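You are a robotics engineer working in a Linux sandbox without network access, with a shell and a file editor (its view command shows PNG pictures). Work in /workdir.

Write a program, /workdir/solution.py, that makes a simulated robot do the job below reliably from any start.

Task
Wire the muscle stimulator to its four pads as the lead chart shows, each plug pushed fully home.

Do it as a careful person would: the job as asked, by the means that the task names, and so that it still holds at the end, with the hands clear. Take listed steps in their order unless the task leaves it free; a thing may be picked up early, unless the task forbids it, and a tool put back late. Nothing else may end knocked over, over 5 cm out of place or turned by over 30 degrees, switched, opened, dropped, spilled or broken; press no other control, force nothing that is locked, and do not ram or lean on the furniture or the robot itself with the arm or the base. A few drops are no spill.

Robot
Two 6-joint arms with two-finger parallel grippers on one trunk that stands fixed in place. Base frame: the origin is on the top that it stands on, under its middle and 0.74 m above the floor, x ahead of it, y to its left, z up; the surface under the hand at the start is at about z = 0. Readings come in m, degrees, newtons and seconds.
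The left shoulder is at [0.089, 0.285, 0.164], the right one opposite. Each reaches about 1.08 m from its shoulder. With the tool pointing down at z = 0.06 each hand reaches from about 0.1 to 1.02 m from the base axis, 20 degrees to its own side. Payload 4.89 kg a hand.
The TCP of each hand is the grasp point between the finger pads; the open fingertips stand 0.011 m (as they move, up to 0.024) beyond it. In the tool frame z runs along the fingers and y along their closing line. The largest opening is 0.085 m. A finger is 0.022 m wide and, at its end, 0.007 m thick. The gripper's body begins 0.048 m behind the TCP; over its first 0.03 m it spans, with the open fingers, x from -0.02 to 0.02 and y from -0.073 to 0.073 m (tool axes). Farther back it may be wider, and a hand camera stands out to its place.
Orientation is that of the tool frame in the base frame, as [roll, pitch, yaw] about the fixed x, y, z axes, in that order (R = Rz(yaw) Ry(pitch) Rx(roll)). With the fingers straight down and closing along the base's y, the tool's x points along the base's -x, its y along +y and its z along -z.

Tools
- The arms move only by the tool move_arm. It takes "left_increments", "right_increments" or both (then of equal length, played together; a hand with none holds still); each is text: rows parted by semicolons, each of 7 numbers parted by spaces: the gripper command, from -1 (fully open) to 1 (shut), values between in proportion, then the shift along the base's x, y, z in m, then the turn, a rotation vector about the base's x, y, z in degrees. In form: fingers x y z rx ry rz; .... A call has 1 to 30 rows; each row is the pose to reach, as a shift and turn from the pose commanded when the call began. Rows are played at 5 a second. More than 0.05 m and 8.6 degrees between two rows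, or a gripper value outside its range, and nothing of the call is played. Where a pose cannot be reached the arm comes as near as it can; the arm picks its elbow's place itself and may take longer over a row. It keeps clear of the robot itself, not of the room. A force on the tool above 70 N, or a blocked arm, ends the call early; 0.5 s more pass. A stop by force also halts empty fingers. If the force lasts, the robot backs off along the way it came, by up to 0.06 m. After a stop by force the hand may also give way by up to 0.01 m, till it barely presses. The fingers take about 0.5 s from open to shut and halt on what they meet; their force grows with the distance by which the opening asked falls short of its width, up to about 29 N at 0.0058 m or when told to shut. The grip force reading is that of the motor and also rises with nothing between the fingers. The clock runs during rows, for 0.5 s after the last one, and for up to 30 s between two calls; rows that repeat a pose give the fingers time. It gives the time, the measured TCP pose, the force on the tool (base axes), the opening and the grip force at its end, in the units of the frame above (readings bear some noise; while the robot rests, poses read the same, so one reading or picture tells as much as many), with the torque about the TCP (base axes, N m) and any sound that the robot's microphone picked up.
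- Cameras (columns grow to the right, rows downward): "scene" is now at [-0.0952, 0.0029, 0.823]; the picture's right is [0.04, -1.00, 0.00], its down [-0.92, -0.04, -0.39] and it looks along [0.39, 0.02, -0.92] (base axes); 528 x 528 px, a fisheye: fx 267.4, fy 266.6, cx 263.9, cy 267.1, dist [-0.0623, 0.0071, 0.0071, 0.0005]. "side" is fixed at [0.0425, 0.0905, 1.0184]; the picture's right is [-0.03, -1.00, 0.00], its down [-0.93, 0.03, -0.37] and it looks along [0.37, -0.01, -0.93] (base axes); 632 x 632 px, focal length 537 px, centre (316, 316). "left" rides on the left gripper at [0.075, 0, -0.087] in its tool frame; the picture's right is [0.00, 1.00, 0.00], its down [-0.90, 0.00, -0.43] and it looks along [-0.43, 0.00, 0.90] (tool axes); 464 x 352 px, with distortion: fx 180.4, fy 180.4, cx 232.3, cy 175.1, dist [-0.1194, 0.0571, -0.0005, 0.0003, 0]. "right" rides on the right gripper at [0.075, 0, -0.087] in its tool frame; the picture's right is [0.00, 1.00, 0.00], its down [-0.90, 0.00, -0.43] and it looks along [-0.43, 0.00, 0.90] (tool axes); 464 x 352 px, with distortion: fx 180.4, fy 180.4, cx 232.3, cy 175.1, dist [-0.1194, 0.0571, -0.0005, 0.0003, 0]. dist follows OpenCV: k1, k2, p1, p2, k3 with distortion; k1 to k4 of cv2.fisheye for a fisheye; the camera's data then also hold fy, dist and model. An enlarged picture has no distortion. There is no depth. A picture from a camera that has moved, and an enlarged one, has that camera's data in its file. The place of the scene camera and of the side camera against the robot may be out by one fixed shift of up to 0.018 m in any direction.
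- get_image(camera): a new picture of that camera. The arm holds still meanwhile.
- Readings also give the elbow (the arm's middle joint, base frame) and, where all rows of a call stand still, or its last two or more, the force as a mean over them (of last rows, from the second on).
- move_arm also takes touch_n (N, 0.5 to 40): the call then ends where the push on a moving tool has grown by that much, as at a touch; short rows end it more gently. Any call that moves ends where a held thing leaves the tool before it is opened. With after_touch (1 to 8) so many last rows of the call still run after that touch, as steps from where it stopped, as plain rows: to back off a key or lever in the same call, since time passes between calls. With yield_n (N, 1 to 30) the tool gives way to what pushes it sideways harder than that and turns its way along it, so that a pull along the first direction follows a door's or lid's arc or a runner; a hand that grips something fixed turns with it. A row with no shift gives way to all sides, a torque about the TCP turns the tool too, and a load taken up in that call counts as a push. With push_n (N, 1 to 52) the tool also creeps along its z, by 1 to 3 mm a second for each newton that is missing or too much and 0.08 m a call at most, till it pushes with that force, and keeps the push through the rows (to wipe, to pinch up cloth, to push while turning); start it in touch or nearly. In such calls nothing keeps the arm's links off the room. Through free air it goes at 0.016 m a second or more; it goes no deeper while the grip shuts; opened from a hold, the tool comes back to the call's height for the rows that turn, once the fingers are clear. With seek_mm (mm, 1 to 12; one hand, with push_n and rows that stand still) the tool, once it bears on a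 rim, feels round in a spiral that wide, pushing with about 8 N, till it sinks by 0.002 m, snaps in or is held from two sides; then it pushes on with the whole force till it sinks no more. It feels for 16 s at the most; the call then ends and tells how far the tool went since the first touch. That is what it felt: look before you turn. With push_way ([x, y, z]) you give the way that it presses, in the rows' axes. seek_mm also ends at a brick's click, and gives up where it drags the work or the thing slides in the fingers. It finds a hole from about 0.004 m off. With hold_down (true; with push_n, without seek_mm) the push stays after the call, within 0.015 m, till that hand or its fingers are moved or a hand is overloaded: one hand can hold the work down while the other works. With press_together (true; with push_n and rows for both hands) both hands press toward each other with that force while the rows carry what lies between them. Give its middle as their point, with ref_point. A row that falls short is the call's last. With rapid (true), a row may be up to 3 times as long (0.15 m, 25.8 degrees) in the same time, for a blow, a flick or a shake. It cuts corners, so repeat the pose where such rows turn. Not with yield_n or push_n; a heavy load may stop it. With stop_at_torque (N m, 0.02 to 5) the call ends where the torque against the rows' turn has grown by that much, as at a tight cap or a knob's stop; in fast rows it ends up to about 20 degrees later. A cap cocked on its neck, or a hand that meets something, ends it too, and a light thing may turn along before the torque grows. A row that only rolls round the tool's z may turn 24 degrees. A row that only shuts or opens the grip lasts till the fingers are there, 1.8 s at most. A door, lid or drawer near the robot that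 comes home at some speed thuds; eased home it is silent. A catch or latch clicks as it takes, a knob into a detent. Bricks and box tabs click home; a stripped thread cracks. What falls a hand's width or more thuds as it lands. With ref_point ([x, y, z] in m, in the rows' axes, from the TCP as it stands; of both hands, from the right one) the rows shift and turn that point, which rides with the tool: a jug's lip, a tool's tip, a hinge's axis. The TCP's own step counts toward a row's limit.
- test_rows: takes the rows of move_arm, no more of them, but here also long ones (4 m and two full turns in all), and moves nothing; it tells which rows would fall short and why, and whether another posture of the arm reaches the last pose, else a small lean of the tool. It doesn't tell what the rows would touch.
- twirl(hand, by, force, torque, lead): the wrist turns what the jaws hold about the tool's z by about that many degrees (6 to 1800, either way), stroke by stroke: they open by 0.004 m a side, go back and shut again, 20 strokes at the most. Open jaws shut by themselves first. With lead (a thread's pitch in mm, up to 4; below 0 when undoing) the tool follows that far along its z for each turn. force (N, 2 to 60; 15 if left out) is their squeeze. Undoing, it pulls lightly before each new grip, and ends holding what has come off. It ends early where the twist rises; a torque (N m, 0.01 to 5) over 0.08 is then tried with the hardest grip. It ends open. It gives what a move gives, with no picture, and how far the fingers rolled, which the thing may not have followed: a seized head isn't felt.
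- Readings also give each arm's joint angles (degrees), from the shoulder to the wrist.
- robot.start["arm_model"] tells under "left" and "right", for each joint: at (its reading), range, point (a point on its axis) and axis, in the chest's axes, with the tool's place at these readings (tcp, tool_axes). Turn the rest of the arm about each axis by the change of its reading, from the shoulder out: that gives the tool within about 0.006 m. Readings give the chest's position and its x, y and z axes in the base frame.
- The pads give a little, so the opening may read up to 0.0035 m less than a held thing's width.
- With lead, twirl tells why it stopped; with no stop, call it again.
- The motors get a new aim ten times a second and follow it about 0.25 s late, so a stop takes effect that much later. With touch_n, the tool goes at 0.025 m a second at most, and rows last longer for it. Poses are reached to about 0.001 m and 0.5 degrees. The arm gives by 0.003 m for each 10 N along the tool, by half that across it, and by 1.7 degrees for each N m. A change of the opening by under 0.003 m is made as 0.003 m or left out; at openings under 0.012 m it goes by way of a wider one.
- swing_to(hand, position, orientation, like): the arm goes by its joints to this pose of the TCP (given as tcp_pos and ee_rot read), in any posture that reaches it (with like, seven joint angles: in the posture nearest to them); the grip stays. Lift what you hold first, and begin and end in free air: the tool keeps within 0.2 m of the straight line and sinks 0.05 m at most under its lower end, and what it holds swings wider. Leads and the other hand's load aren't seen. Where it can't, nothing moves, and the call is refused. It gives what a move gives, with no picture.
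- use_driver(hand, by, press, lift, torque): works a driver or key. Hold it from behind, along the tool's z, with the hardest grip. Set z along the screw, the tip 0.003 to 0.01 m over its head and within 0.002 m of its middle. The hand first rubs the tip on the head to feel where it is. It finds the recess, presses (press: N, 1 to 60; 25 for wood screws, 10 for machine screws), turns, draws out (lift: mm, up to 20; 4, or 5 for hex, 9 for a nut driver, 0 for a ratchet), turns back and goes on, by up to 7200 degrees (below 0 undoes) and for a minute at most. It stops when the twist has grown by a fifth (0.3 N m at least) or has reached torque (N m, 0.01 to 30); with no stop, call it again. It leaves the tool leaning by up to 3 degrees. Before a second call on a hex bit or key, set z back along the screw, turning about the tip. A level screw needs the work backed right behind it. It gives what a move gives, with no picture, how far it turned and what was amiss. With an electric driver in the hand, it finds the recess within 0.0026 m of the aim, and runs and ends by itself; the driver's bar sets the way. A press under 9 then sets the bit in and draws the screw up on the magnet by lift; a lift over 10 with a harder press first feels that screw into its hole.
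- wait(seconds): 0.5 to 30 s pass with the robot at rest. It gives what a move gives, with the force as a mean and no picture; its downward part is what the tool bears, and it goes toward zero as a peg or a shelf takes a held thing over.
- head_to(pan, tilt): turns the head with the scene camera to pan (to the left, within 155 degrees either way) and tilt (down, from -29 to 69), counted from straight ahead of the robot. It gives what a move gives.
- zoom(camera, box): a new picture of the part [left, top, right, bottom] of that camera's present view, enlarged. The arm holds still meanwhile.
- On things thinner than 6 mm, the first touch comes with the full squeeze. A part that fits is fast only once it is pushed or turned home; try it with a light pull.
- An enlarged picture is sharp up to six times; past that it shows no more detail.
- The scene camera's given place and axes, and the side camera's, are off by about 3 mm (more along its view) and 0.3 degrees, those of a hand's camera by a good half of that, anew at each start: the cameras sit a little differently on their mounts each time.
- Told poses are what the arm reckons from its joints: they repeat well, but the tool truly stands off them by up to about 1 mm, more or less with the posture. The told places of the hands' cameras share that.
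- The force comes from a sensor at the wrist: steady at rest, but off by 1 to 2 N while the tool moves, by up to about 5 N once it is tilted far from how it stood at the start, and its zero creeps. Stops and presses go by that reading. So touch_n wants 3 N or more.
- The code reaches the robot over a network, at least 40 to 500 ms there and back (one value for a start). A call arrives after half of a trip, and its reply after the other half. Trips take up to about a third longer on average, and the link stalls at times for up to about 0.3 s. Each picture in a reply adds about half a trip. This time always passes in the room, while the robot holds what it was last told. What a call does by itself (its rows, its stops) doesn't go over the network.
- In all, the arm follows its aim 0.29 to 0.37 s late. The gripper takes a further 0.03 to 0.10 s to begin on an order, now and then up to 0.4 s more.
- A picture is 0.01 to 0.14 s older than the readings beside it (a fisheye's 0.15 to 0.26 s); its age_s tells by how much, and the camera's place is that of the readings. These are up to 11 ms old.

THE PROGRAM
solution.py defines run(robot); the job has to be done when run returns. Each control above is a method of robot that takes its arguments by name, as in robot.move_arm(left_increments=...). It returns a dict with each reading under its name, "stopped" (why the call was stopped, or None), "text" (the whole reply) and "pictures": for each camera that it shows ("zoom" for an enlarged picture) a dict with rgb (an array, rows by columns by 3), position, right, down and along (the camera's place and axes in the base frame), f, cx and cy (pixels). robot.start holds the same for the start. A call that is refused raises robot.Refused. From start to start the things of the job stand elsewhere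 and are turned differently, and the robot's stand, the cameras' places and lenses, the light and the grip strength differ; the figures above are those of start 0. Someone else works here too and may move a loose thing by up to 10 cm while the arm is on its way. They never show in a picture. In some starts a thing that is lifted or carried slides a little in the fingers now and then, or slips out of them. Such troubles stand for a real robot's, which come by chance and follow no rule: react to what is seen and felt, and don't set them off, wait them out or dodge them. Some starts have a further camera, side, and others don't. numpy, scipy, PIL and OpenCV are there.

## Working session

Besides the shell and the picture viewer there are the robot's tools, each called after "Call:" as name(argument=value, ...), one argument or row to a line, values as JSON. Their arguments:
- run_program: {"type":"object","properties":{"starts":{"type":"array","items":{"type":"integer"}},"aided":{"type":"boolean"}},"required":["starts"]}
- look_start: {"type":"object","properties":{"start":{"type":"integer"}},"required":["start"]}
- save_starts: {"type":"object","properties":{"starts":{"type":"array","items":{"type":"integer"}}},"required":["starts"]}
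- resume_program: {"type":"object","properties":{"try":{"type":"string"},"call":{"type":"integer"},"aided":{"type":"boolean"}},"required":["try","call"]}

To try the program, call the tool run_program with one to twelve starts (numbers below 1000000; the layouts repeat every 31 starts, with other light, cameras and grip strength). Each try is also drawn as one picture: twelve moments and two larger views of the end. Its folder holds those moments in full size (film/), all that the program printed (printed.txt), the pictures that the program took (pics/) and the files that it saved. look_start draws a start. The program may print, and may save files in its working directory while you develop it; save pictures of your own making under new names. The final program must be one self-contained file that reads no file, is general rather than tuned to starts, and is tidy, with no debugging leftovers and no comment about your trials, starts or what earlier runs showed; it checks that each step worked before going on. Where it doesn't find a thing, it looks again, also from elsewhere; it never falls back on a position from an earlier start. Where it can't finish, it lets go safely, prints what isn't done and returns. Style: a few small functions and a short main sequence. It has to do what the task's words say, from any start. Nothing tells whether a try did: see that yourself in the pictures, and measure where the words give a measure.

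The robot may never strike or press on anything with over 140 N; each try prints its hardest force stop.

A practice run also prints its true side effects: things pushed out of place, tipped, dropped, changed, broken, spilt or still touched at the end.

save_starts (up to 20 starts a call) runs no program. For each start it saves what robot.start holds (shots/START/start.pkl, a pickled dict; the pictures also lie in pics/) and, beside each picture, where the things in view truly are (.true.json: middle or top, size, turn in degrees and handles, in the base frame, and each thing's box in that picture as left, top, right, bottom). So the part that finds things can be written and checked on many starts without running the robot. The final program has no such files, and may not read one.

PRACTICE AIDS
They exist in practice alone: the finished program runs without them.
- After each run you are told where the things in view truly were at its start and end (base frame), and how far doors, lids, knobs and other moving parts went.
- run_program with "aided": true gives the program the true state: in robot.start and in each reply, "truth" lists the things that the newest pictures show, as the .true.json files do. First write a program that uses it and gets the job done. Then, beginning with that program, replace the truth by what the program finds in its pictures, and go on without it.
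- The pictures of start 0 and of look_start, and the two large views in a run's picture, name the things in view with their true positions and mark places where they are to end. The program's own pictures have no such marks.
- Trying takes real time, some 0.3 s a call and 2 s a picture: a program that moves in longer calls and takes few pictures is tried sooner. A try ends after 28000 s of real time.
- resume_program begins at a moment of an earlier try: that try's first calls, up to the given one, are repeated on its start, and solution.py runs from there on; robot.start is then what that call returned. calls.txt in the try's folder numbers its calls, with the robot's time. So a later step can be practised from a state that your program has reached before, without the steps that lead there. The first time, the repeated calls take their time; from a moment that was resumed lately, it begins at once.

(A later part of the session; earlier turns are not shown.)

View /workdir/v/m.png

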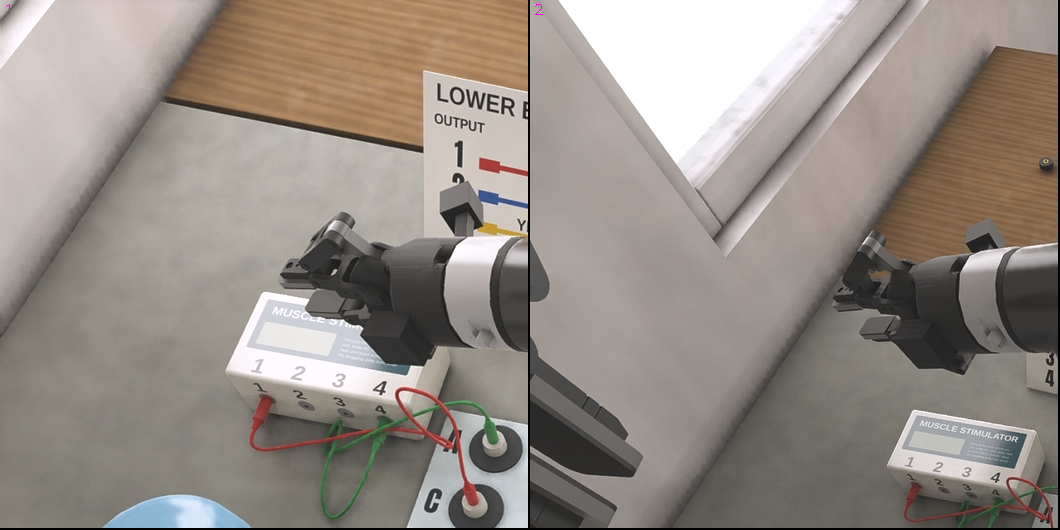

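```bash
cd /workdir && wc -l src/*.py && cat build.sh && cat src/p0_head.py && cat src/p2_arm.py
```

```text
   83 src/p0_head.py
  367 src/p1_vision.py
  199 src/p2_arm.py
  341 src/p3_scene.py
  485 src/p4_plugs.py
  350 src/p5_cords.py
  139 src/p6_main.py
 1964 total
#!/bin/bash
# build.sh [final | trialfile]
cd /workdir
if [ "$1" = final ]; then cat src/p[0-8]*.py | grep -v DEBUG | cat -s > /dev/null; python strip.py; else cat src/p[0-8]*.py $1 devtail.py > solution.py; fi
python -m py_compile solution.py
"""Wire the muscle stimulator to its four pads as the lead chart shows.

The head camera surveys the table and reads the chart. The right hand seats each lead's plugs,
first in the pad, then in the output, aiming with its own camera. A lead that it cannot take
where it lies is carried by its cord to a free place first. Lengths are in m, angles in degrees.
"""
from contextlib import suppress
from dataclasses import dataclass, field
from itertools import islice, product

import cv2
import numpy as np
from scipy import ndimage
from scipy.optimize import least_squares, linear_sum_assignment
from scipy.sparse.csgraph import dijkstra
from scipy.spatial import cKDTree
from scipy.spatial.distance import cdist
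from scipy.spatial.transform import Rotation

X, Y, UP = np.eye(3)

HUES = {'red': -30, 'blue': 113, 'yellow': -80, 'green': -163}
CHROMA = {'red': 0.8, 'blue': 0.75, 'yellow': 0.9, 'green': 0.47}
GLYPHS = {'A': '01110 01110 01010 01010 11011 11111 11011', 'B': '11110 11011 11011 11110 11011 11011 11111',
          'C': '01110 11011 11010 11000 11000 11011 01110', 'D': '11110 11011 11011 11011 11011 11011 11110'}

PIN, BODY, PLUG_RADIUS, FILLET, CORD = 0.014, 0.0282, 0.006, 0.001, 0.5
SLEEVE, SLEEVE_RADII = 0.01, (0.004, 0.0028)
BOARD, BOARD_TOP = (-0.075, 0.075, -0.11, 0.11), 0.008
DISC_RADIUS, DISC_TOP, HOLE_RADIUS = 0.0289, 0.01, 0.0023
PADS = np.array([[u, v, 0.028] for u in (0.037, -0.037) for v in (0.045, -0.045)])
CASE, CASE_TOP = (-0.055, 0.055, -0.1, 0.1), 0.074
LABEL, DISPLAY = (-0.02, 0.0435, -0.0878, 0.0878), (-0.0136, 0.0152, -0.0002, 0.08)
SOCKETS = np.array([[-0.055, v, 0.036] for v in (0.066, 0.022, -0.022, -0.066)])
HOME = 0.002
THINGS = {'pad': 'pad board', 'output': 'muscle stimulator'}
SHAPES = {'pad': (BOARD, BOARD_TOP), 'output': (CASE, CASE_TOP)}


class Trouble(Exception):
    """A step did not work."""


# ---------------------------------------------------------------- geometry

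def unit(v):
    return v / np.linalg.norm(v, axis=-1, keepdims=True)


def turn(axis, degrees):
    return Rotation.from_rotvec(np.asarray(axis) * degrees, degrees=True).as_matrix()


def angle_of(R):
    return np.degrees(np.arccos(np.clip((np.trace(R) - 1) / 2, -1, 1)))


def heading(degrees):
    return turn(UP, degrees)[:, 0]


def tilted(pose):
    return turn(UP, pose[3]) @ turn([*pose[4:], 0, 0, 0][:3], 1)


def placed(pose, points):
    """Base-frame places of points of a thing whose pose is (x, y, z, yaw), or that with roll and pitch."""
    return np.asarray(points) @ tilted(pose).T + pose[:3]


def grid(low, high, step):
    """Points (x, y) of a rectangle, x along the rows."""
    return np.stack(np.meshgrid(*(np.arange(a, b + step / 2, step) for a, b in zip(low, high)), indexing='ij'), -1)


def at_height(xy, z):
    return np.concatenate([xy, np.full(np.shape(xy)[:-1] + (1,), z)], -1)


def inside(u, v, box):
    return (u > box[0]) & (u < box[1]) & (v > box[2]) & (v < box[3])


# ---------------------------------------------------------------- the arms

SHOULDER, UPPER_ARM, FOREARM, SIDESTEP, WRIST, TOOL = np.array([0.06, -0.42, 0.164]), 0.425, 0.392, 0.134, 0.1, 0.242
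MIRROR = {'right': np.array([1, 1, 1]), 'left': np.array([1, -1, 1])}
LIMITS = np.array([[-160, 160], [-85, 100], [12, 163], [-58, 265], [15, 165], [-168, 168]])
OTHER = {'right': 'left', 'left': 'right'}
LINK_CAPS = np.array([0, 0, 0, 0.012])
PARK = np.array([80, -15, 45, 30, 90, 0])
FINGERTIP, PAD_HALF = 0.0235, 0.011
LENS_PLACE, LENS_AXES = np.array([0.075, 0, -0.087]), np.array([[0, -0.9, -0.43], [1, 0, 0], [0, -0.43, 0.9]])
# Balls (x, y, z, radius) that cover the nearly shut hand and its camera, in the tool frame.
HAND_BALLS = np.array([(x, side * y, z, r) for side in (1, -1) for x, y, z, r in (
    (0.006, 0.017, 0.018, 0.005), (-0.006, 0.017, 0.018, 0.005), (0, 0.014, 0.005, 0.01), (0, 0.019, -0.01, 0.012),
    (0, 0.03, -0.03, 0.016), (0, 0.038, -0.05, 0.018), (0, 0.048, -0.07, 0.019))] + [
    (0.081, 0, -0.1, 0.026), (0.05, 0, -0.125, 0.02), (-0.016, 0, -0.06, 0.02), (0, 0, -0.1, 0.04), (0, 0, -0.14, 0.04),
    (0, 0, -0.19, 0.042)])
FINGER_BALLS = HAND_BALLS[:, 2] > 0


def ball_chain(start, end, radius, count):
    return np.c_[np.linspace(start, end, count), np.full(count, radius)]


POST_BALLS = np.vstack([ball_chain([0, 0, 0.02], [-0.1, 0, 0.8], 0.03, 20), [[0.035, 0, 0.085, 0.03]]])


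def forward(hand, q):
    """The TCP pose at these joint angles, and balls covering the arm's outer links and its base."""
    pan, lift, elbow, pitch, swing, roll = np.radians(q)
    out, side = np.array([np.cos(pan), np.sin(pan), 0]), np.array([-np.sin(pan), np.cos(pan), 0])
    joint = SHOULDER + UPPER_ARM * (np.sin(lift) * out + np.cos(lift) * UP)
    wrist = joint + FOREARM * (np.sin(lift + elbow) * out + np.cos(lift + elbow) * UP)
    slope = lift + elbow - pitch
    ahead, below = np.cos(slope) * out - np.sin(slope) * UP, -np.sin(slope) * out - np.cos(slope) * UP
    flange = wrist + SIDESTEP * side + WRIST * ahead
    z = np.sin(swing) * below + np.cos(swing) * side
    x = -np.cos(roll) * ahead - np.sin(roll) * np.cross(z, ahead)
    links = np.vstack([ball_chain(flange, flange - WRIST * ahead, 0.045, 3),
                       ball_chain(wrist + 0.07 * side, wrist - 0.013 * side, 0.045, 3),
                       ball_chain(wrist, joint, 0.045, 8), ball_chain(joint, joint + 0.147 * side, (0.058, 0.07, 0.097), 3),
                       ball_chain(joint + 0.138 * side, SHOULDER + 0.138 * side, 0.052, 8)[1:-1]])
    base = np.vstack([ball_chain(SHOULDER * [1, 1, 0], SHOULDER - 0.1 * UP, 0.075, 2),
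                      ball_chain(SHOULDER - 0.06 * UP, SHOULDER + 0.02 * UP, 0.06, 3),
                      ball_chain(SHOULDER + 0.05 * side, SHOULDER + 0.136 * side, 0.058, 4)])
    m = MIRROR[hand]
    R = np.c_[x * m, np.cross(z * m, x * m), z * m]
    return ((flange + TOOL * z) * m, R), links * np.r_[m, 1], base * np.r_[m, 1]


def hand_balls(pose):
    return np.c_[HAND_BALLS[:, :3] @ pose[1].T + pose[0], HAND_BALLS[:, 3]]


def arm_balls(hand, q):
    pose, links, base = forward(hand, q)
    return np.vstack([hand_balls(pose), links, base + [0, 0, 0, 0.003]])


def strictly(gap):
    """A gap that the robot itself keeps, where falling short counts for much more."""
    return np.minimum(gap, 6 * gap)


def arms_apart(ours, theirs):
    """The room between one arm's balls and each set of the other's; the hands may come closer than the links."""
    gaps = cdist(theirs.reshape(-1, 4)[:, :3], ours[:, :3]).reshape(-1, len(ours), len(ours)) - theirs[..., 3:] - ours[:, 3]
    gaps[:, :len(HAND_BALLS), :len(HAND_BALLS)] += 0.016
    return strictly(gaps.min((1, 2)) - 0.028)


def gaps_between(ours, theirs):
    """For each of our balls, the gap to the nearest of theirs."""
    return (cdist(ours[:, :3], theirs[:, :3]) - theirs[:, 3]).min(1) - ours[:, 3]


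def inverse(hand, pose):
    """Joint angles for a TCP pose, elbow up, or None."""
    p, x, z = (v * MIRROR[hand] for v in (pose[0], pose[1][:, 0], pose[1][:, 2]))
    flange = p - TOOL * z - SHOULDER
    if np.hypot(*flange[:2]) <= SIDESTEP:
        return None
    pan = np.arctan2(flange[1], flange[0]) - np.arcsin(SIDESTEP / np.hypot(*flange[:2]))
    out, side = np.array([np.cos(pan), np.sin(pan), 0]), np.array([-np.sin(pan), np.cos(pan), 0])
    slope = np.arctan2(-z @ out, -z[2])
    ahead = np.cos(slope) * out - np.sin(slope) * UP
    wrist = flange - SIDESTEP * side - WRIST * ahead
    cosine = (wrist @ wrist - UPPER_ARM ** 2 - FOREARM ** 2) / (2 * UPPER_ARM * FOREARM)
    if abs(cosine) > 1:
        return None
    elbow = np.arccos(cosine)
    lift = np.arctan2(wrist @ out, wrist[2]) - np.arctan2(FOREARM * np.sin(elbow), UPPER_ARM + FOREARM * cosine)
    q = np.degrees([pan, lift, elbow, lift + elbow - slope, np.arccos(np.clip(z @ side, -1, 1)),
                    np.arctan2(-x @ np.cross(z, ahead), -x @ ahead)])
    return q if ((q > LIMITS[:, 0]) & (q < LIMITS[:, 1])).all() else None


def spin(hand, pose):
    """How far the joints have turned the hand about the vertical at a pose."""
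    q = inverse(hand, pose)
    return 0 if q is None else q[0] - q[5]


def shifted(pose, by):
    return pose[0] + by, pose[1]


def between(a, b, share):
    turning = Rotation.from_matrix(b[1] @ a[1].T).as_rotvec(degrees=True)
    return a[0] + share * (b[0] - a[0]), turn(turning, share) @ a[1]


def rows_apart(a, b, step):
    return max(np.linalg.norm(a[0] - b[0]) / step, angle_of(a[1] @ b[1].T) / 7)


def straight(start, end, step):
    """Poses along a straight line, one for each row."""
    count = max(1, int(np.ceil(rows_apart(start, end, step))))
    return [between(start, end, k / count) for k in range(1, count + 1)]


def through(corners, step):
    """Poses from corner to corner; each corner is repeated, so that it is not cut."""
    return [pose for a, b in zip(corners, corners[1:]) for pose in straight(a, b, step) + [b]]


def swung(hand, start, end, step):
    """Poses on the way from one set of joint angles to another, one for each row."""
    probe = [forward(hand, q)[0] for q in np.linspace(start, end, 13)]
    count = int(np.ceil(12.5 * max(rows_apart(a, b, step) for a, b in zip(probe, probe[1:]))))
    return [forward(hand, q)[0] for q in np.linspace(start, end, count + 1)[1:]]


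class Arm:
    """One arm, with its latest readings, the sounds of this step, balls that cover it and the pose it was last told."""

    def __init__(self, robot, hand):
        self.robot, self.hand, self.heard = robot, hand, ''
        self.read(robot.start)
        self.told, self.opening, self.bracing = self.pose, min(self.width, 0.085), False
        self.taken_at, self.anchor, self.lens_shift = None, None, 0

    def read(self, reply):
        def value(name):
            return np.array(reply[f'{self.hand}_{name}'])
        self.pose = value('tcp_pos'), Rotation.from_euler('xyz', value('ee_rot'), degrees=True).as_matrix()
        self.q, self.width, self.force = np.delete(value('joint angles'), 2), value('width'), value('wrist_force')
        self.stopped = reply['stopped']
        self.heard += reply['text'].partition('heard:')[2].partition('\n')[0]
        self.balls = arm_balls(self.hand, self.q)

    def play(self, poses, at_once=20, **options):
        """Go through these poses, so many in each call; False if the arm was stopped or fell short."""
        for first in range(0, len(poses), at_once):
            part, start = poses[first:first + at_once], self.told
            rows = [[1 - self.opening / 0.0425, *(p - start[0]),
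                     *Rotation.from_matrix(R @ start[1].T).as_rotvec(degrees=True)] for p, R in part]
            text = '; '.join(' '.join(f'{number:.5f}' for number in row) for row in rows)
            try:
                self.read(self.robot.move_arm(**{f'{self.hand}_increments': text}, **options))
            except self.robot.Refused as refusal:
                raise Trouble(f'a move of the {self.hand} arm was refused: {refusal}') from refusal
            load, (p, R) = np.linalg.norm(self.force), part[-1]
            if self.stopped or np.linalg.norm(self.pose[0] - p) > 0.003 + 0.0004 * load \
                    or angle_of(self.pose[1] @ R.T) > 3 + 0.1 * load:
                self.told = self.pose
                return False
            self.told = between(part[-1], self.pose, 0.25 if load < 2.5 else 0)
        return True

    def follow(self, poses, **options):
        if not self.play(poses, **options):
            raise Trouble(f'the {self.hand} arm did not get there: {self.stopped}')

    def go(self, pose, step=0.04, **options):
        self.follow(straight(self.told, pose, step), **options)

    def grip(self, opening):
        self.opening = opening
        self.play([self.told])

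    def take(self, anchor):
        """Shut the fingers on a lead whose other end is plugged in at this anchor, if any."""
        self.taken_at, self.anchor = self.pose, anchor
        self.grip(0)

    def look(self, at=None, zoom=1.0):
        """An undistorted picture from the hand camera: all of its view, or enlarged round a point."""
        lens, (p, R) = self.robot.start['pictures'][self.hand], self.pose
        size = np.array(lens['rgb'].shape[1::-1])
        middle = size / 2
        if at is not None:
            ray = (R.T @ (at - p) - LENS_PLACE) @ LENS_AXES
            middle = np.clip(lens['f'] * ray[:2] / ray[2] + middle, size / zoom / 2, size - size / zoom / 2)
        box = np.r_[middle - size / zoom / 2, middle + size / zoom / 2]
        pic = self.robot.zoom(camera=self.hand, box=np.round(box).astype(int).tolist())['pictures']['zoom']
        return dict(pic, position=pic['position'] + self.lens_shift * R[:, 1])
```

```bash
cd /workdir && cat src/p4_plugs.py
```

```text
# ---------------------------------------------------------------- taking a plug

GAPE, MOST_WINDING = 0.026, 240
LEANS = {'pad': (48, 42, 55, 36), 'output': (7, 16, -5, -12, -20)}


def tool_axes(way, across, lean):
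    """Tool axes with the fingers leaning from 'across' toward 'way', and the camera on that side."""
    way, side, across = plug_axes(way, across).T
    z = np.sin(np.radians(lean)) * way + np.cos(np.radians(lean)) * across
    return np.c_[np.cross(side, z), side, z]


def grasp_pose(spot, lean, behind, height):
    """TCP pose with the pads' lowest corner this far behind and above a spot."""
    R = tool_axes(heading(spot[3]), -UP, lean)
    corner = spot[:3] + height * UP - behind * heading(spot[3])
    return corner - R @ [-PAD_HALF * np.sign(lean), 0, FINGERTIP], R


def plug_grasp(plug, lean):
    """TCP pose that takes a lying plug by the rear part of its body."""
    rise, slope = PLUG_RADIUS - 0.0004, np.radians(abs(lean))
    span = min(rise / np.tan(slope), 2 * PAD_HALF * np.cos(slope)) - rise * np.tan(slope)
    return grasp_pose(plug, lean, 0.006 + max(-lean / 2000, 0) + np.sign(lean) * span / 2, 0.0004)


def planned_hold(lean):
    """The middle and the axis, in the tool frame, of a plug taken with this lean."""
    p, R = plug_grasp(np.zeros(4), lean)
    return (PLUG_RADIUS * UP - p) @ R, X @ R


def in_base(pose, hold):
    return pose[0] + pose[1] @ hold[0], pose[1] @ hold[1]


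def backed(pose, distance):
    return shifted(pose, -distance * pose[1][:, 2])


def grasp_room(scene, hand, colour, spot, grasp, opening, own):
    """The least gap round the hand as it comes down on a lead's spot, leaving out that lead within this half width."""
    gaps = [room(scene, hand, shifted(grasp, spot[2] * UP), backed(grasp, 0.045), backed(grasp, 0.09))]
    for other, marks in scene.marks.items():
        x, y, z = ((at_height(marks, spot[2] + 0.003) - grasp[0]) @ grasp[1]).T
        apart = np.max([abs(x) - PAD_HALF, abs(y) - opening / 2 - 0.007, z - FINGERTIP], 0)
        gaps.append(0.004 + 3 * apart[(abs(y) > own) | (other != colour)].min(initial=1))
    return min(gaps)


def plug_room(scene, lead, plug, hand, lean, own=0.011):
    """The room for taking a plug, also if it should prove to lie a little askew."""
    askew = [plug_grasp(plug + [0, 0, plug[2], twist], lean) for twist in (-12, 12)]
    return min(grasp_room(scene, hand, lead.colour, plug, plug_grasp(plug, lean), GAPE, own), 0.012 + room(scene, hand, *askew))


def usable_grips(scene, lead, end):
    """(cost, hand, lean of the fingers, spin at the hole) for each way in which this end can be put in, the best first."""
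    for least in (-0.001, -0.007, -0.014):
        grips = [(0.001 * rank + choice[1] + 0.005 * lead.grips_tried.count((end, hand, lean)), hand, lean,
                  spin(hand, entry_pose(planned_hold(lean), *scene.hole(lead, end), choice[0], 0)))
                 for hand, (rank, lean) in product(MIRROR, enumerate(LEANS[end]))
                 if (choice := choose_across(scene, lead, end, hand, planned_hold(lean), least))]
        if grips:
            return sorted(grips)
    raise Trouble(f'its {end} is out of reach')


def winding(plug, hand, lean, final):
    """How far the hand turns from taking a plug to this final spin; too far, and the cord winds round it."""
    return abs(spin(hand, plug_grasp(plug, lean)) - final)


def setbacks_at(lead, spot):
    return sum(near(spot, [other], 0.025) for other in lead.setbacks)


def lies_well(scene, lead):
    """Whether a loose lead lies near its pad, under nothing and with nothing tall in between."""
    marks, plugs, hole = scene.marks[lead.colour], np.array(scene.plugs[lead.colour]), scene.hole(lead, 'pad')[0]
    if len(plugs) < 2 or not (near(plugs, [hole], 0.47) & scene.by_the_board(plugs)).all():
        return False
    tall = np.vstack([scene.clutter, footprint(scene.poses['output'], CASE)[:, :2]])
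    return lead.moved or not (pinned_by(scene, lead) or near(np.linspace(marks[::10], hole[:2], 20), tall, 0.012).any())


def choose_plug(scene, lead, grips):
    """(plug, end, hand, lean) for the lead's next plug, such that a loose second one can be taken after it; or None."""
    plugs, (end, *later) = scene.plugs[lead.colour], grips
    if later and not lies_well(scene, lead):
        return None

    def gap(option):
        plug, _, hand, lean = option
        second = [max(plug_room(scene, lead, other, *grip[1:3], 1) for grip in grips['output'])
                  for other in plugs if other is not plug]
        return min([plug_room(scene, lead, plug, hand, lean)] + [max(gap, 0.003) if lead.moved else gap for gap in second])
    options = []
    for plug, (cost, hand, lean, final) in product(plugs, grips[end]):
        wound, setbacks = winding(plug, hand, lean, final), setbacks_at(lead, plug)
        if setbacks < 2 and wound < MOST_WINDING + 60 * (lead.tries >= 3):
            cost += distance_to(plug, [scene.hole(lead, end)[0]]) / 1000 + 0.004 * setbacks + max(wound - 140, 0) / 15000
            options.append((cost, (plug, end, hand, lean)))
    return best_of(options, gap)


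def sight(arm, colour, spot, z, finder):
    """Of the poses that the finder picks out in the hand camera's view, the one most like this spot."""
    step = 0.001
    xy = grid(spot[:2] - 0.06, spot[:2] + 0.06, step)
    view = top_view([arm.look(spot[:3] + z * UP, 2.2)], at_height(xy, spot[2] + z))
    found = [other + [0, 0, spot[2], 0]
             for other in finder(lead_mask(view, colour, step), xy, step, spot[3] + np.arange(-45, 46, 3))
             if near(other, [spot], 0.03)]
    if not found:
        raise Trouble(f'the {colour} lead is not where it was')
    return min(found, key=lambda other: np.linalg.norm(other[:2] - spot[:2]) + abs(other[3] - spot[3]) / 2000)


def come_down(arm, scene, grasp, leeway):
    """Lower the open fingers to a grasp; whatever lies beneath them may stop them short by this leeway."""
    if clearance(scene, arm.hand, grasp) < -0.012:
        raise Trouble('there is no room for the hand')
    arm.go(shifted(backed(grasp, 0.012), 0.01 * UP), 0.03)
    arm.play(straight(arm.told, grasp, 0.004), touch_n=6)
    if np.linalg.norm(arm.pose[0] - grasp[0]) > leeway:
        raise Trouble('something lies in the way of the fingers')


def pick_plug(arm, scene, lead, plug, lean):
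    """Pick a plug off the table; gives its middle and axis in the tool frame."""
    arm.opening = GAPE
    travel(arm, scene, backed(plug_grasp(plug, lean), 0.09))
    plug = sight(arm, lead.colour, plug, PLUG_RADIUS, find_plugs)
    come_down(arm, scene, plug_grasp(plug, lean), 0.0028)
    middle = plug[:3] + PLUG_RADIUS * UP
    pic = arm.look(middle, 4.5)
    middle, axis = fit_plug(pic, lead.colour, middle, heading(plug[3]), (0.003, 0.003, 0.003, 5, 3))
    if cord_beside(pic, middle - 0.002 * UP, axis, HUES, (0.008, 0.0125)):
        lead.setbacks.append(plug[:2])
        raise Trouble('a cord lies across its plug')
    sag = turn(Y, 0.5 + lean / 20)  # The weight of the cord turns the plug a little in the fingers.
    hold = (middle - arm.pose[0]) @ arm.pose[1] * [1, 0, 1], sag @ unit(axis @ arm.pose[1] * [1, 0, 1])
    DEBUG.append(('hold', *hold))
    arm.take(scene.anchor(lead))
    arm.go(shifted(arm.told, 0.08 * UP), 0.02)
    return check_hold(arm, lead.colour, hold)


def check_hold(arm, colour, hold):
    """How the plug sits in the fingers now."""
    if not 0.009 < arm.width < 0.0135:
        raise Trouble(f'the {colour} plug is not in the fingers')
    pic = arm.look(in_base(arm.pose, hold)[0] + 0.003 * arm.pose[1] @ hold[1], 4.5)
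    middle, axis = in_base(arm.pose, hold)
    off = (fit_plug(pic, colour, middle, axis, (0.004, 0.003, 0.0002, 0.1, 0.1))[0] - middle) @ arm.pose[1]
    aside = hold[0][1] + off[1]
    aside += finger_middle(pic, shifted(arm.pose, aside * arm.pose[1][:, 1]), arm.width, 0.0008)
    DEBUG.append(('aside', round(float(hold[0][1] + off[1]) * 1e3, 2), round(float(aside) * 1e3, 2), round(float(off @ hold[1]) * 1e3, 1)))
    return hold[0] * [1, 0, 1] + aside * Y + off @ hold[1] * hold[1], hold[1]


def leaving(pose):
    """Two poses that take the open fingers off a lead: backward, then upward."""
    return backed(pose, 0.05), shifted(backed(pose, 0.05), 0.07 * UP)


def let_go(arm, opening=GAPE):
    arm.grip(opening)
    arm.taken_at = arm.anchor = None
    clear, above = leaving(arm.told)
    arm.play(straight(arm.told, clear, 0.02) + straight(clear, above, 0.03))


# ---------------------------------------------------------------- plugging in

MISSES = (0, 0), (0, 1.6), (0, -1.6), (1.5, 0), (-1.5, 0), (0, 3.2), (0, -3.2)


def entry_pose(hold, hole, way, across, depth):
    """TCP pose that puts the held pin's tip this deep into a hole, with the fingers leaning to 'across'."""
    R = plug_axes(way, across) @ plug_axes(hold[1], UP).T
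    return hole + (depth - PIN - BODY / 2) * way - R @ hold[0], R


def viewpoints(hold, end, hole, way, across):
    """Poses on the way to a hole: to take in the whole thing, to aim, to come down from, and just before the hole."""
    pose = entry_pose(hold, hole, way, across, 0)
    if end == 'pad':
        return [(hole + 0.16 * UP - 0.05 * across, tool_axes(way, across, 62)),
                *(shifted(pose, z * UP) for z in (0.04, 0.025, 0.005))]
    return [shifted(pose, by) for by in (0.05 * way + 0.06 * UP - 0.08 * across, 0.025 * way + 0.068 * UP,
                                         0.046 * UP - 0.012 * way, -0.012 * way)]


def stretch(hand, pose):
    """The share of its length that the arm needs for a pose."""
    q = inverse(hand, pose)
    return 9 if q is None else np.cos(np.radians(q[2] / 2))


def can_bear(scene, hand, pose):
    """Whether the arm has room at a pose over the stimulator, also once it has come down and given way under its push."""
    if clearance(scene, hand, pose, alone=True) < 0.004:
        return False
    sunk = forward(hand, inverse(hand, pose))[1] - [0, 0, 0.045, 0]
    return min(scene.gap_to(sunk), (sunk[:, 2] - sunk[:, 3]).min()) > 0.005


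def brace_options(scene, hand):
    """Costs and poses for pressing on the stimulator with this hand, and the balls that then cover its arm."""
    if hand not in scene.braces:
        found = []
        for v, side, lean, yaw in product((-0.083, 0, 0.083), range(-120, 121, 20), (15, 35, 55, 68), (-90, 0, 90, 180)):
            R = turn(heading(side + 90), lean) @ tool_axes(heading(yaw), -UP, 0)
            pose = placed(scene.poses['output'], [0.025, v, CASE_TOP + 0.02]) - FINGERTIP * R[:, 2], R
            if stretch(hand, pose) < 0.97 and can_bear(scene, hand, pose):
                found.append((lean / 10000, pose, arm_balls(hand, inverse(hand, pose))))
        scene.braces[hand] = found
    return scene.braces[hand]


def arm_gaps(options, hand, poses):
    """For each of the other arm's options, the room that it leaves this one at these poses, also as it bears down."""
    if not options or any(inverse(hand, pose) is None for pose in poses):
        return np.array([-1])
    theirs = np.array([balls for *_, balls in options])
    return np.min([arms_apart(arm_balls(hand, inverse(hand, pose)) + [0, 0, sunk, 0], theirs)
                   for pose in poses for sunk in (0, 0.025)], 0)


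def choose_across(scene, lead, end, hand, hold, least=-0.015):
    """The way that the fingers lean to at the hole, and its cost; None if they have no room there."""
    (hole, way), taken_at = scene.hole(lead, end), scene.arms[hand].taken_at
    if end == 'pad':
        options = [(abs(a - 90) / 30000, heading(a) * MIRROR[hand]) for a in range(-90, 270, 15)]
    else:
        options = [(a ** 2 / 400000, turn(way, a) @ -UP) for a in range(-55, 56, 5)]
    if end == 'pad' and taken_at is not None:
        options = [(cost + max(abs(spin(hand, entry_pose(hold, hole, way, across, 0)) - spin(hand, taken_at)) - 140, 0) / 15000,
                    across) for cost, across in options]

    def gap(option):
        poses = [*viewpoints(hold, end, hole, way, option[0]), entry_pose(hold, hole, way, option[0], PIN)]
        if end in lead.seated:
            poses[2:4] = backed(poses[-1], 0.04), shifted(poses[-1], -lead.gaps[end] * way)
        free = min(room(scene, hand, *poses, *leaving(poses[-1]) * (end == 'pad')),
                   *((0.985 - stretch(hand, pose)) / 3 for pose in poses))
        if end == 'pad' or free < least:
            return free
        return min(free, arm_gaps(brace_options(scene, OTHER[hand]), hand, poses[-2:]).max() / 2)
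    choice = best_of([(cost, (across, cost)) for cost, across in options], gap, 0.008, least)
    return choice and (choice[0], choice[1] + max(0.008 - gap(choice), 0))


def locate(scene, end, pic):
    """Find the board or the stimulator again in a picture; True if it is about where it was."""
    before = scene.poses[end]
    pose = find_flat([pic], end, before[:2] - 0.12, before[:2] + 0.12, before[3] + np.arange(-30, 31, 3), 0.3)
    if pose is None:
        raise Trouble(f'the {THINGS[end]} is not where it was')
    still = np.linalg.norm(pose[:2] - before[:2]) < 0.03 and abs(pose[3] - before[3]) < 10
    scene.poses[end] = fit_flat(pic, end, pose) if still else pose
    scene.map_obstacles()
    return still


def carry(arm, scene, lead, end, hold):
    """Bring the held plug over its hole and find the thing again there; gives the way the fingers lean to."""
    for _ in range(3):
        choice = choose_across(scene, lead, end, arm.hand, hold)
        if choice is None:
            raise Trouble('there is no room to put its plug in')
        goal, via = viewpoints(hold, end, *scene.hole(lead, end), choice[0])[0], []
        if arm.anchor is not None and np.linalg.norm(goal[0] - arm.told[0]) > 0.2:
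            tops = [(at_height(arm.anchor[:2], z), goal[1]) for z in (0.38, 0.34, 0.3, 0.26, 0.22)]
            via = [top for top in tops if clearance(scene, arm.hand, top) > 0][:1]
        travel(arm, scene, goal, via, 0.035)
        if locate(scene, end, arm.look(placed(scene.poses[end], 0.04 * UP), 1.25)):
            better = choose_across(scene, lead, end, arm.hand, hold) if end == 'output' else None
            return (better if better and better[0] @ choice[0] > 0.9 else choice)[0]
    raise Trouble(f'the {THINGS[end]} does not keep still')


def depth_of(arm, hold, hole, way):
    middle, axis = in_base(arm.pose, hold)
    return (middle + (BODY / 2 + PIN) * axis - hole) @ way


def take_aim(arm, scene, lead, end, hold, across):
    """Measure the thing from close by; gives its hole and the way in."""
    hole, way = scene.hole(lead, end)
    arm.go(viewpoints(hold, end, hole, way, across)[1], 0.03)
    middle = hole if end == 'pad' else placed(scene.poses[end], [0.01, 0, CASE_TOP])
    scene.poses[end] = fit_flat(arm.look(middle, 2 if end == 'pad' else 1.5), end, scene.poses[end])
    return scene.hole(lead, end)


def brace(scene, lead, hand, way):
    """Set the other hand over the stimulator, clear of this one; gives the force that it has to press with.

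    The farther it stands beside the line of the push, the harder it has to press.
    """
    arm, at = scene.arms[OTHER[hand]], scene.arms[hand].pose
    options, braces = [], brace_options(scene, arm.hand)
    for (cost, pose, _), gap in zip(braces, arm_gaps(braces, hand, [at, shifted(at, 0.01 * way)])):
        aside = abs(np.cross(backed(pose, -FINGERTIP)[0] - at[0], way)[2])
        tried = sum(angle_of(pose[1] @ R.T) < 35 for R in lead.braces_tried)
        options.append((cost + aside ** 2 + 0.01 * tried, (pose, gap, aside)))
    for _ in range(4):
        choice = best_of(options, lambda option: min(option[1], 0.015 + clearance(scene, arm.hand, backed(option[0], 0.06))),
                         0.025, -0.012)
        if choice is None:
            break
        arm.opening = 0.012
        try:
            travel(arm, scene, backed(choice[0], 0.06))
        except Trouble:
            options = [pair for pair in options if angle_of(pair[1][0][1] @ choice[0][1].T) > 35]
            continue
        arm.bracing = True
        lead.braces_tried.append(choice[0][1])
        arm.play(straight(arm.told, choice[0], 0.02))
        return min(32 + 130 * choice[2], 50)
    raise Trouble('there is no room to hold the stimulator')


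def bear_down(arm, force, against=None):
    """Press on the stimulator's top and keep pressing; the arm is springy, so it leans against a push that is to come."""
    press = {'push_n': force, 'push_way': [0, 0, -1], 'hold_down': True}
    arm.play([arm.told] * 8, **press)
    for _ in range(4):
        lacking = np.zeros(3) if against is None else 12 * against - arm.force * [1, 1, 0]
        if np.linalg.norm(lacking) > 3 or arm.force[2] < force / 2:
            arm.play([shifted(arm.told, -0.0003 * lacking * share) for share in (0.5, 1, 1, 1)], **press)
    if arm.force[2] < force / 2:
        raise Trouble(f'the {arm.hand} hand does not bear on the stimulator')


def ease_off(arm):
    """Take the hand off the stimulator; the arm has given way by as much as it pressed."""
    arm.play(straight(arm.told, shifted(arm.told, (0.0006 * max(arm.force[2], 0) + 0.004) * UP), 0.01))
    arm.play(straight(arm.told, backed(arm.told, 0.06), 0.03))
    arm.bracing = False


def cord_in_gap(arm, hold, hole):
    """Whether a cord lies between a held plug and the pad below it, as thick in the picture as it would be there."""
    pic, step = arm.look(hole + 0.008 * UP, 4), 0.0002
    middle, axis = in_base(arm.pose, hold)
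    gap = (hole - middle) @ axis - BODY / 2
    v, w = np.moveaxis(grid((-0.014, -0.008), (0.014, gap + 0.008), step), -1, 0)
    view = top_view([pic], hole + v[..., None] * arm.pose[1][:, 1] + w[..., None] * UP)
    for colour in HUES:
        mask = cv2.morphologyEx(np.uint8(tint(view, colour) > 0.4), cv2.MORPH_CLOSE, disc(0.0012, step))
        thick, bulky = (cv2.morphologyEx(mask, cv2.MORPH_OPEN, disc(width, step)) for width in (0.0024, 0.0046))
        cord = (thick > cv2.dilate(bulky, disc(0.002, step))) & inside(v, w, (-0.0065, 0.0065, 0, gap - 0.001))
        DEBUG.append(('gap', colour, round(cord.sum() * step ** 2 * 1e6, 1)))
        if cord.sum() * step ** 2 > 7e-6:
            return True
    return False


def shed_cords(arm, scene, hold, hole, across):
    """Bring the pin down to a pad with no cord under the plug: where one gets there, sweep in from a side instead."""
    low = entry_pose(hold, hole, -UP, across, -0.0015)
    sides = [0.032 * turn(UP, a) @ across for a in (90, 0, -90, 180)]
    for side in [side for side in sides if room(scene, arm.hand, shifted(low, side)) > -0.003][:3]:
        if not cord_in_gap(arm, hold, hole):
            return
        beyond = -0.7 * side * (room(scene, arm.hand, shifted(low, -0.7 * side)) > -0.003)
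        corners = [arm.told] + [shifted(low, by) for by in (0.05 * UP, 0.05 * UP + side, side, beyond, 0.003 * UP)]
        arm.follow(through(corners, 0.0125))


def duck_under(scene, hand, above, before, way, farthest):
    """Corners of a way down to an output, well back and toward the board, that passes under cords hanging from the top."""
    side = np.sign(scene.poses['pad'][1] - scene.poses['output'][1]) * np.cross(UP, way)
    for back, aside in product(np.linspace(farthest, 0, 6), (0.014, 0.007, 0)):
        high, low = (shifted(pose, aside * side - back * way) for pose in (above, before))
        if room(scene, hand, high, low, between(low, before, 0.5)) > min(room(scene, hand, before) - 0.001, 0.001):
            DEBUG.append(('duck', back, aside))
            return [shifted(high, 0.025 * UP), low, before]
    return [above, before]


def find_hole(arm, hold, hole, way, across, force):
    """Try the pin lightly at and round the aim; True once it enters."""
    for miss in MISSES:
        aim = hole + plug_axes(way, across)[:, 1:] @ miss / 1000
        arm.follow([entry_pose(hold, aim, way, across, -0.0025)])
        arm.play(straight(arm.told, entry_pose(hold, aim, way, across, 0.007), 0.001), touch_n=force)
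        DEBUG.append(('peck', miss, round(float(depth_of(arm, hold, hole, way)) * 1e3, 1), hold))
        if depth_of(arm, hold, hole, way) > 0.0027:
            return True
        arm.follow([entry_pose(hold, aim, way, across, -0.005)])
    return False


def push(arm, hold, hole, way, force):
    left = max(PIN - depth_of(arm, hold, hole, way), 0.002)
    arm.play(straight(arm.told, shifted(arm.told, (left + 0.009) * way), 0.0016), touch_n=force)
    if abs(arm.force @ way) > 6:
        arm.play([shifted(arm.pose, -0.0005 * way)])


def push_home(scene, lead, arm, end, hold, hole, way):
    """Push the entered plug till it snaps home; where it binds, a new grip lets it set itself straight."""
    if end == 'output':
        weight = brace(scene, lead, arm.hand, way)
    for again, force in enumerate((17, 25, 32)):
        if again:
            arm.grip(0.017)
            arm.grip(0)
        if end == 'output':
            bear_down(scene.arms[OTHER[arm.hand]], weight, way)
        push(arm, hold, hole, way, force)
        if end == 'pad' and depth_of(arm, hold, hole, way) < 0.0065:
            raise Trouble(f'the {lead.colour} plug stands beside its hole')
        DEBUG.append(('pushed', round(float(depth_of(arm, hold, hole, way)) * 1e3, 1), (in_base(arm.pose, hold)[0] + BODY / 2 * in_base(arm.pose, hold)[1] - hole) @ plug_axes(way, arm.pose[1][:, 2]) * 1e3))
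        if 'snap' in arm.heard:
            lead.snapped.add(end)
            lead.gaps.pop(end, None)
            if depth_of(arm, hold, hole, way) > PIN - 0.001:
                break


def draw_out(scene, lead, arm, back):
    """Draw a plug that does not snap in out of its output again, and take the other hand off the stimulator."""
    helper = scene.arms[OTHER[arm.hand]]
    bear_down(helper, 30)
    arm.go(back, 0.003)
    lead.seated.remove('output')
    ease_off(helper)
    park(helper, scene)


def plug_in(scene, lead, plug, end, hand, lean):
    """Pick up a plug and put it into this end's hole."""
    arm = scene.arms[hand]
    lead.grips_tried.append((end, hand, lean))
    hold = pick_plug(arm, scene, lead, plug, lean)
    across = carry(arm, scene, lead, end, hold)
    lead.moved = True
    for again, force in enumerate((6, 9)):
        hole, way = take_aim(arm, scene, lead, end, hold, across)
        hold = check_hold(arm, lead.colour, hold)
        above, before = viewpoints(hold, end, hole, way, across)[2:]
        if end == 'pad':
            arm.follow(through([arm.told, above, before], 0.03))
            shed_cords(arm, scene, hold, hole, across)
        else:
            arm.follow(through([arm.told, *duck_under(scene, hand, above, before, way, 0.03 + 0.02 * again)], 0.02))
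        if find_hole(arm, hold, hole, way, across, force):
            lead.seated.add(end)
            taken_at, arm.taken_at = arm.taken_at, None if end == 'output' else arm.taken_at
            push_home(scene, lead, arm, end, hold, hole, way)
            if end in lead.snapped or end == 'pad' or again:
                lead.tries = 0
                return let_go(arm)
            draw_out(scene, lead, arm, before)
            arm.taken_at = taken_at
        arm.follow([before] + straight(before, above, 0.025))
    raise Trouble(f'the {lead.colour} plug does not enter its hole')


def push_again(scene, lead, end):
    """Take hold of a plug that stands out of its hole, and push it home."""
    _, hand, lean, _ = usable_grips(scene, lead, end)[0]
    arm, hold = scene.arms[hand], planned_hold(lean)
    arm.opening = GAPE
    lead.grips_tried.append((end, hand, lean))
    lead.setbacks.append(scene.hole(lead, end)[0][:2])
    across = carry(arm, scene, lead, end, hold)
    hole, way = take_aim(arm, scene, lead, end, hold, across)
    grasp = entry_pose(hold, hole, way, across, PIN - lead.gaps[end])
    arm.go(backed(grasp, 0.04), 0.03)
    arm.go(grasp, 0.005, touch_n=8)
    arm.grip(0)
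    if not 0.009 < arm.width < 0.0165:
        raise Trouble(f'the {lead.colour} plug is not in the fingers')
    push_home(scene, lead, arm, end, hold, hole, way)
    let_go(arm)
```

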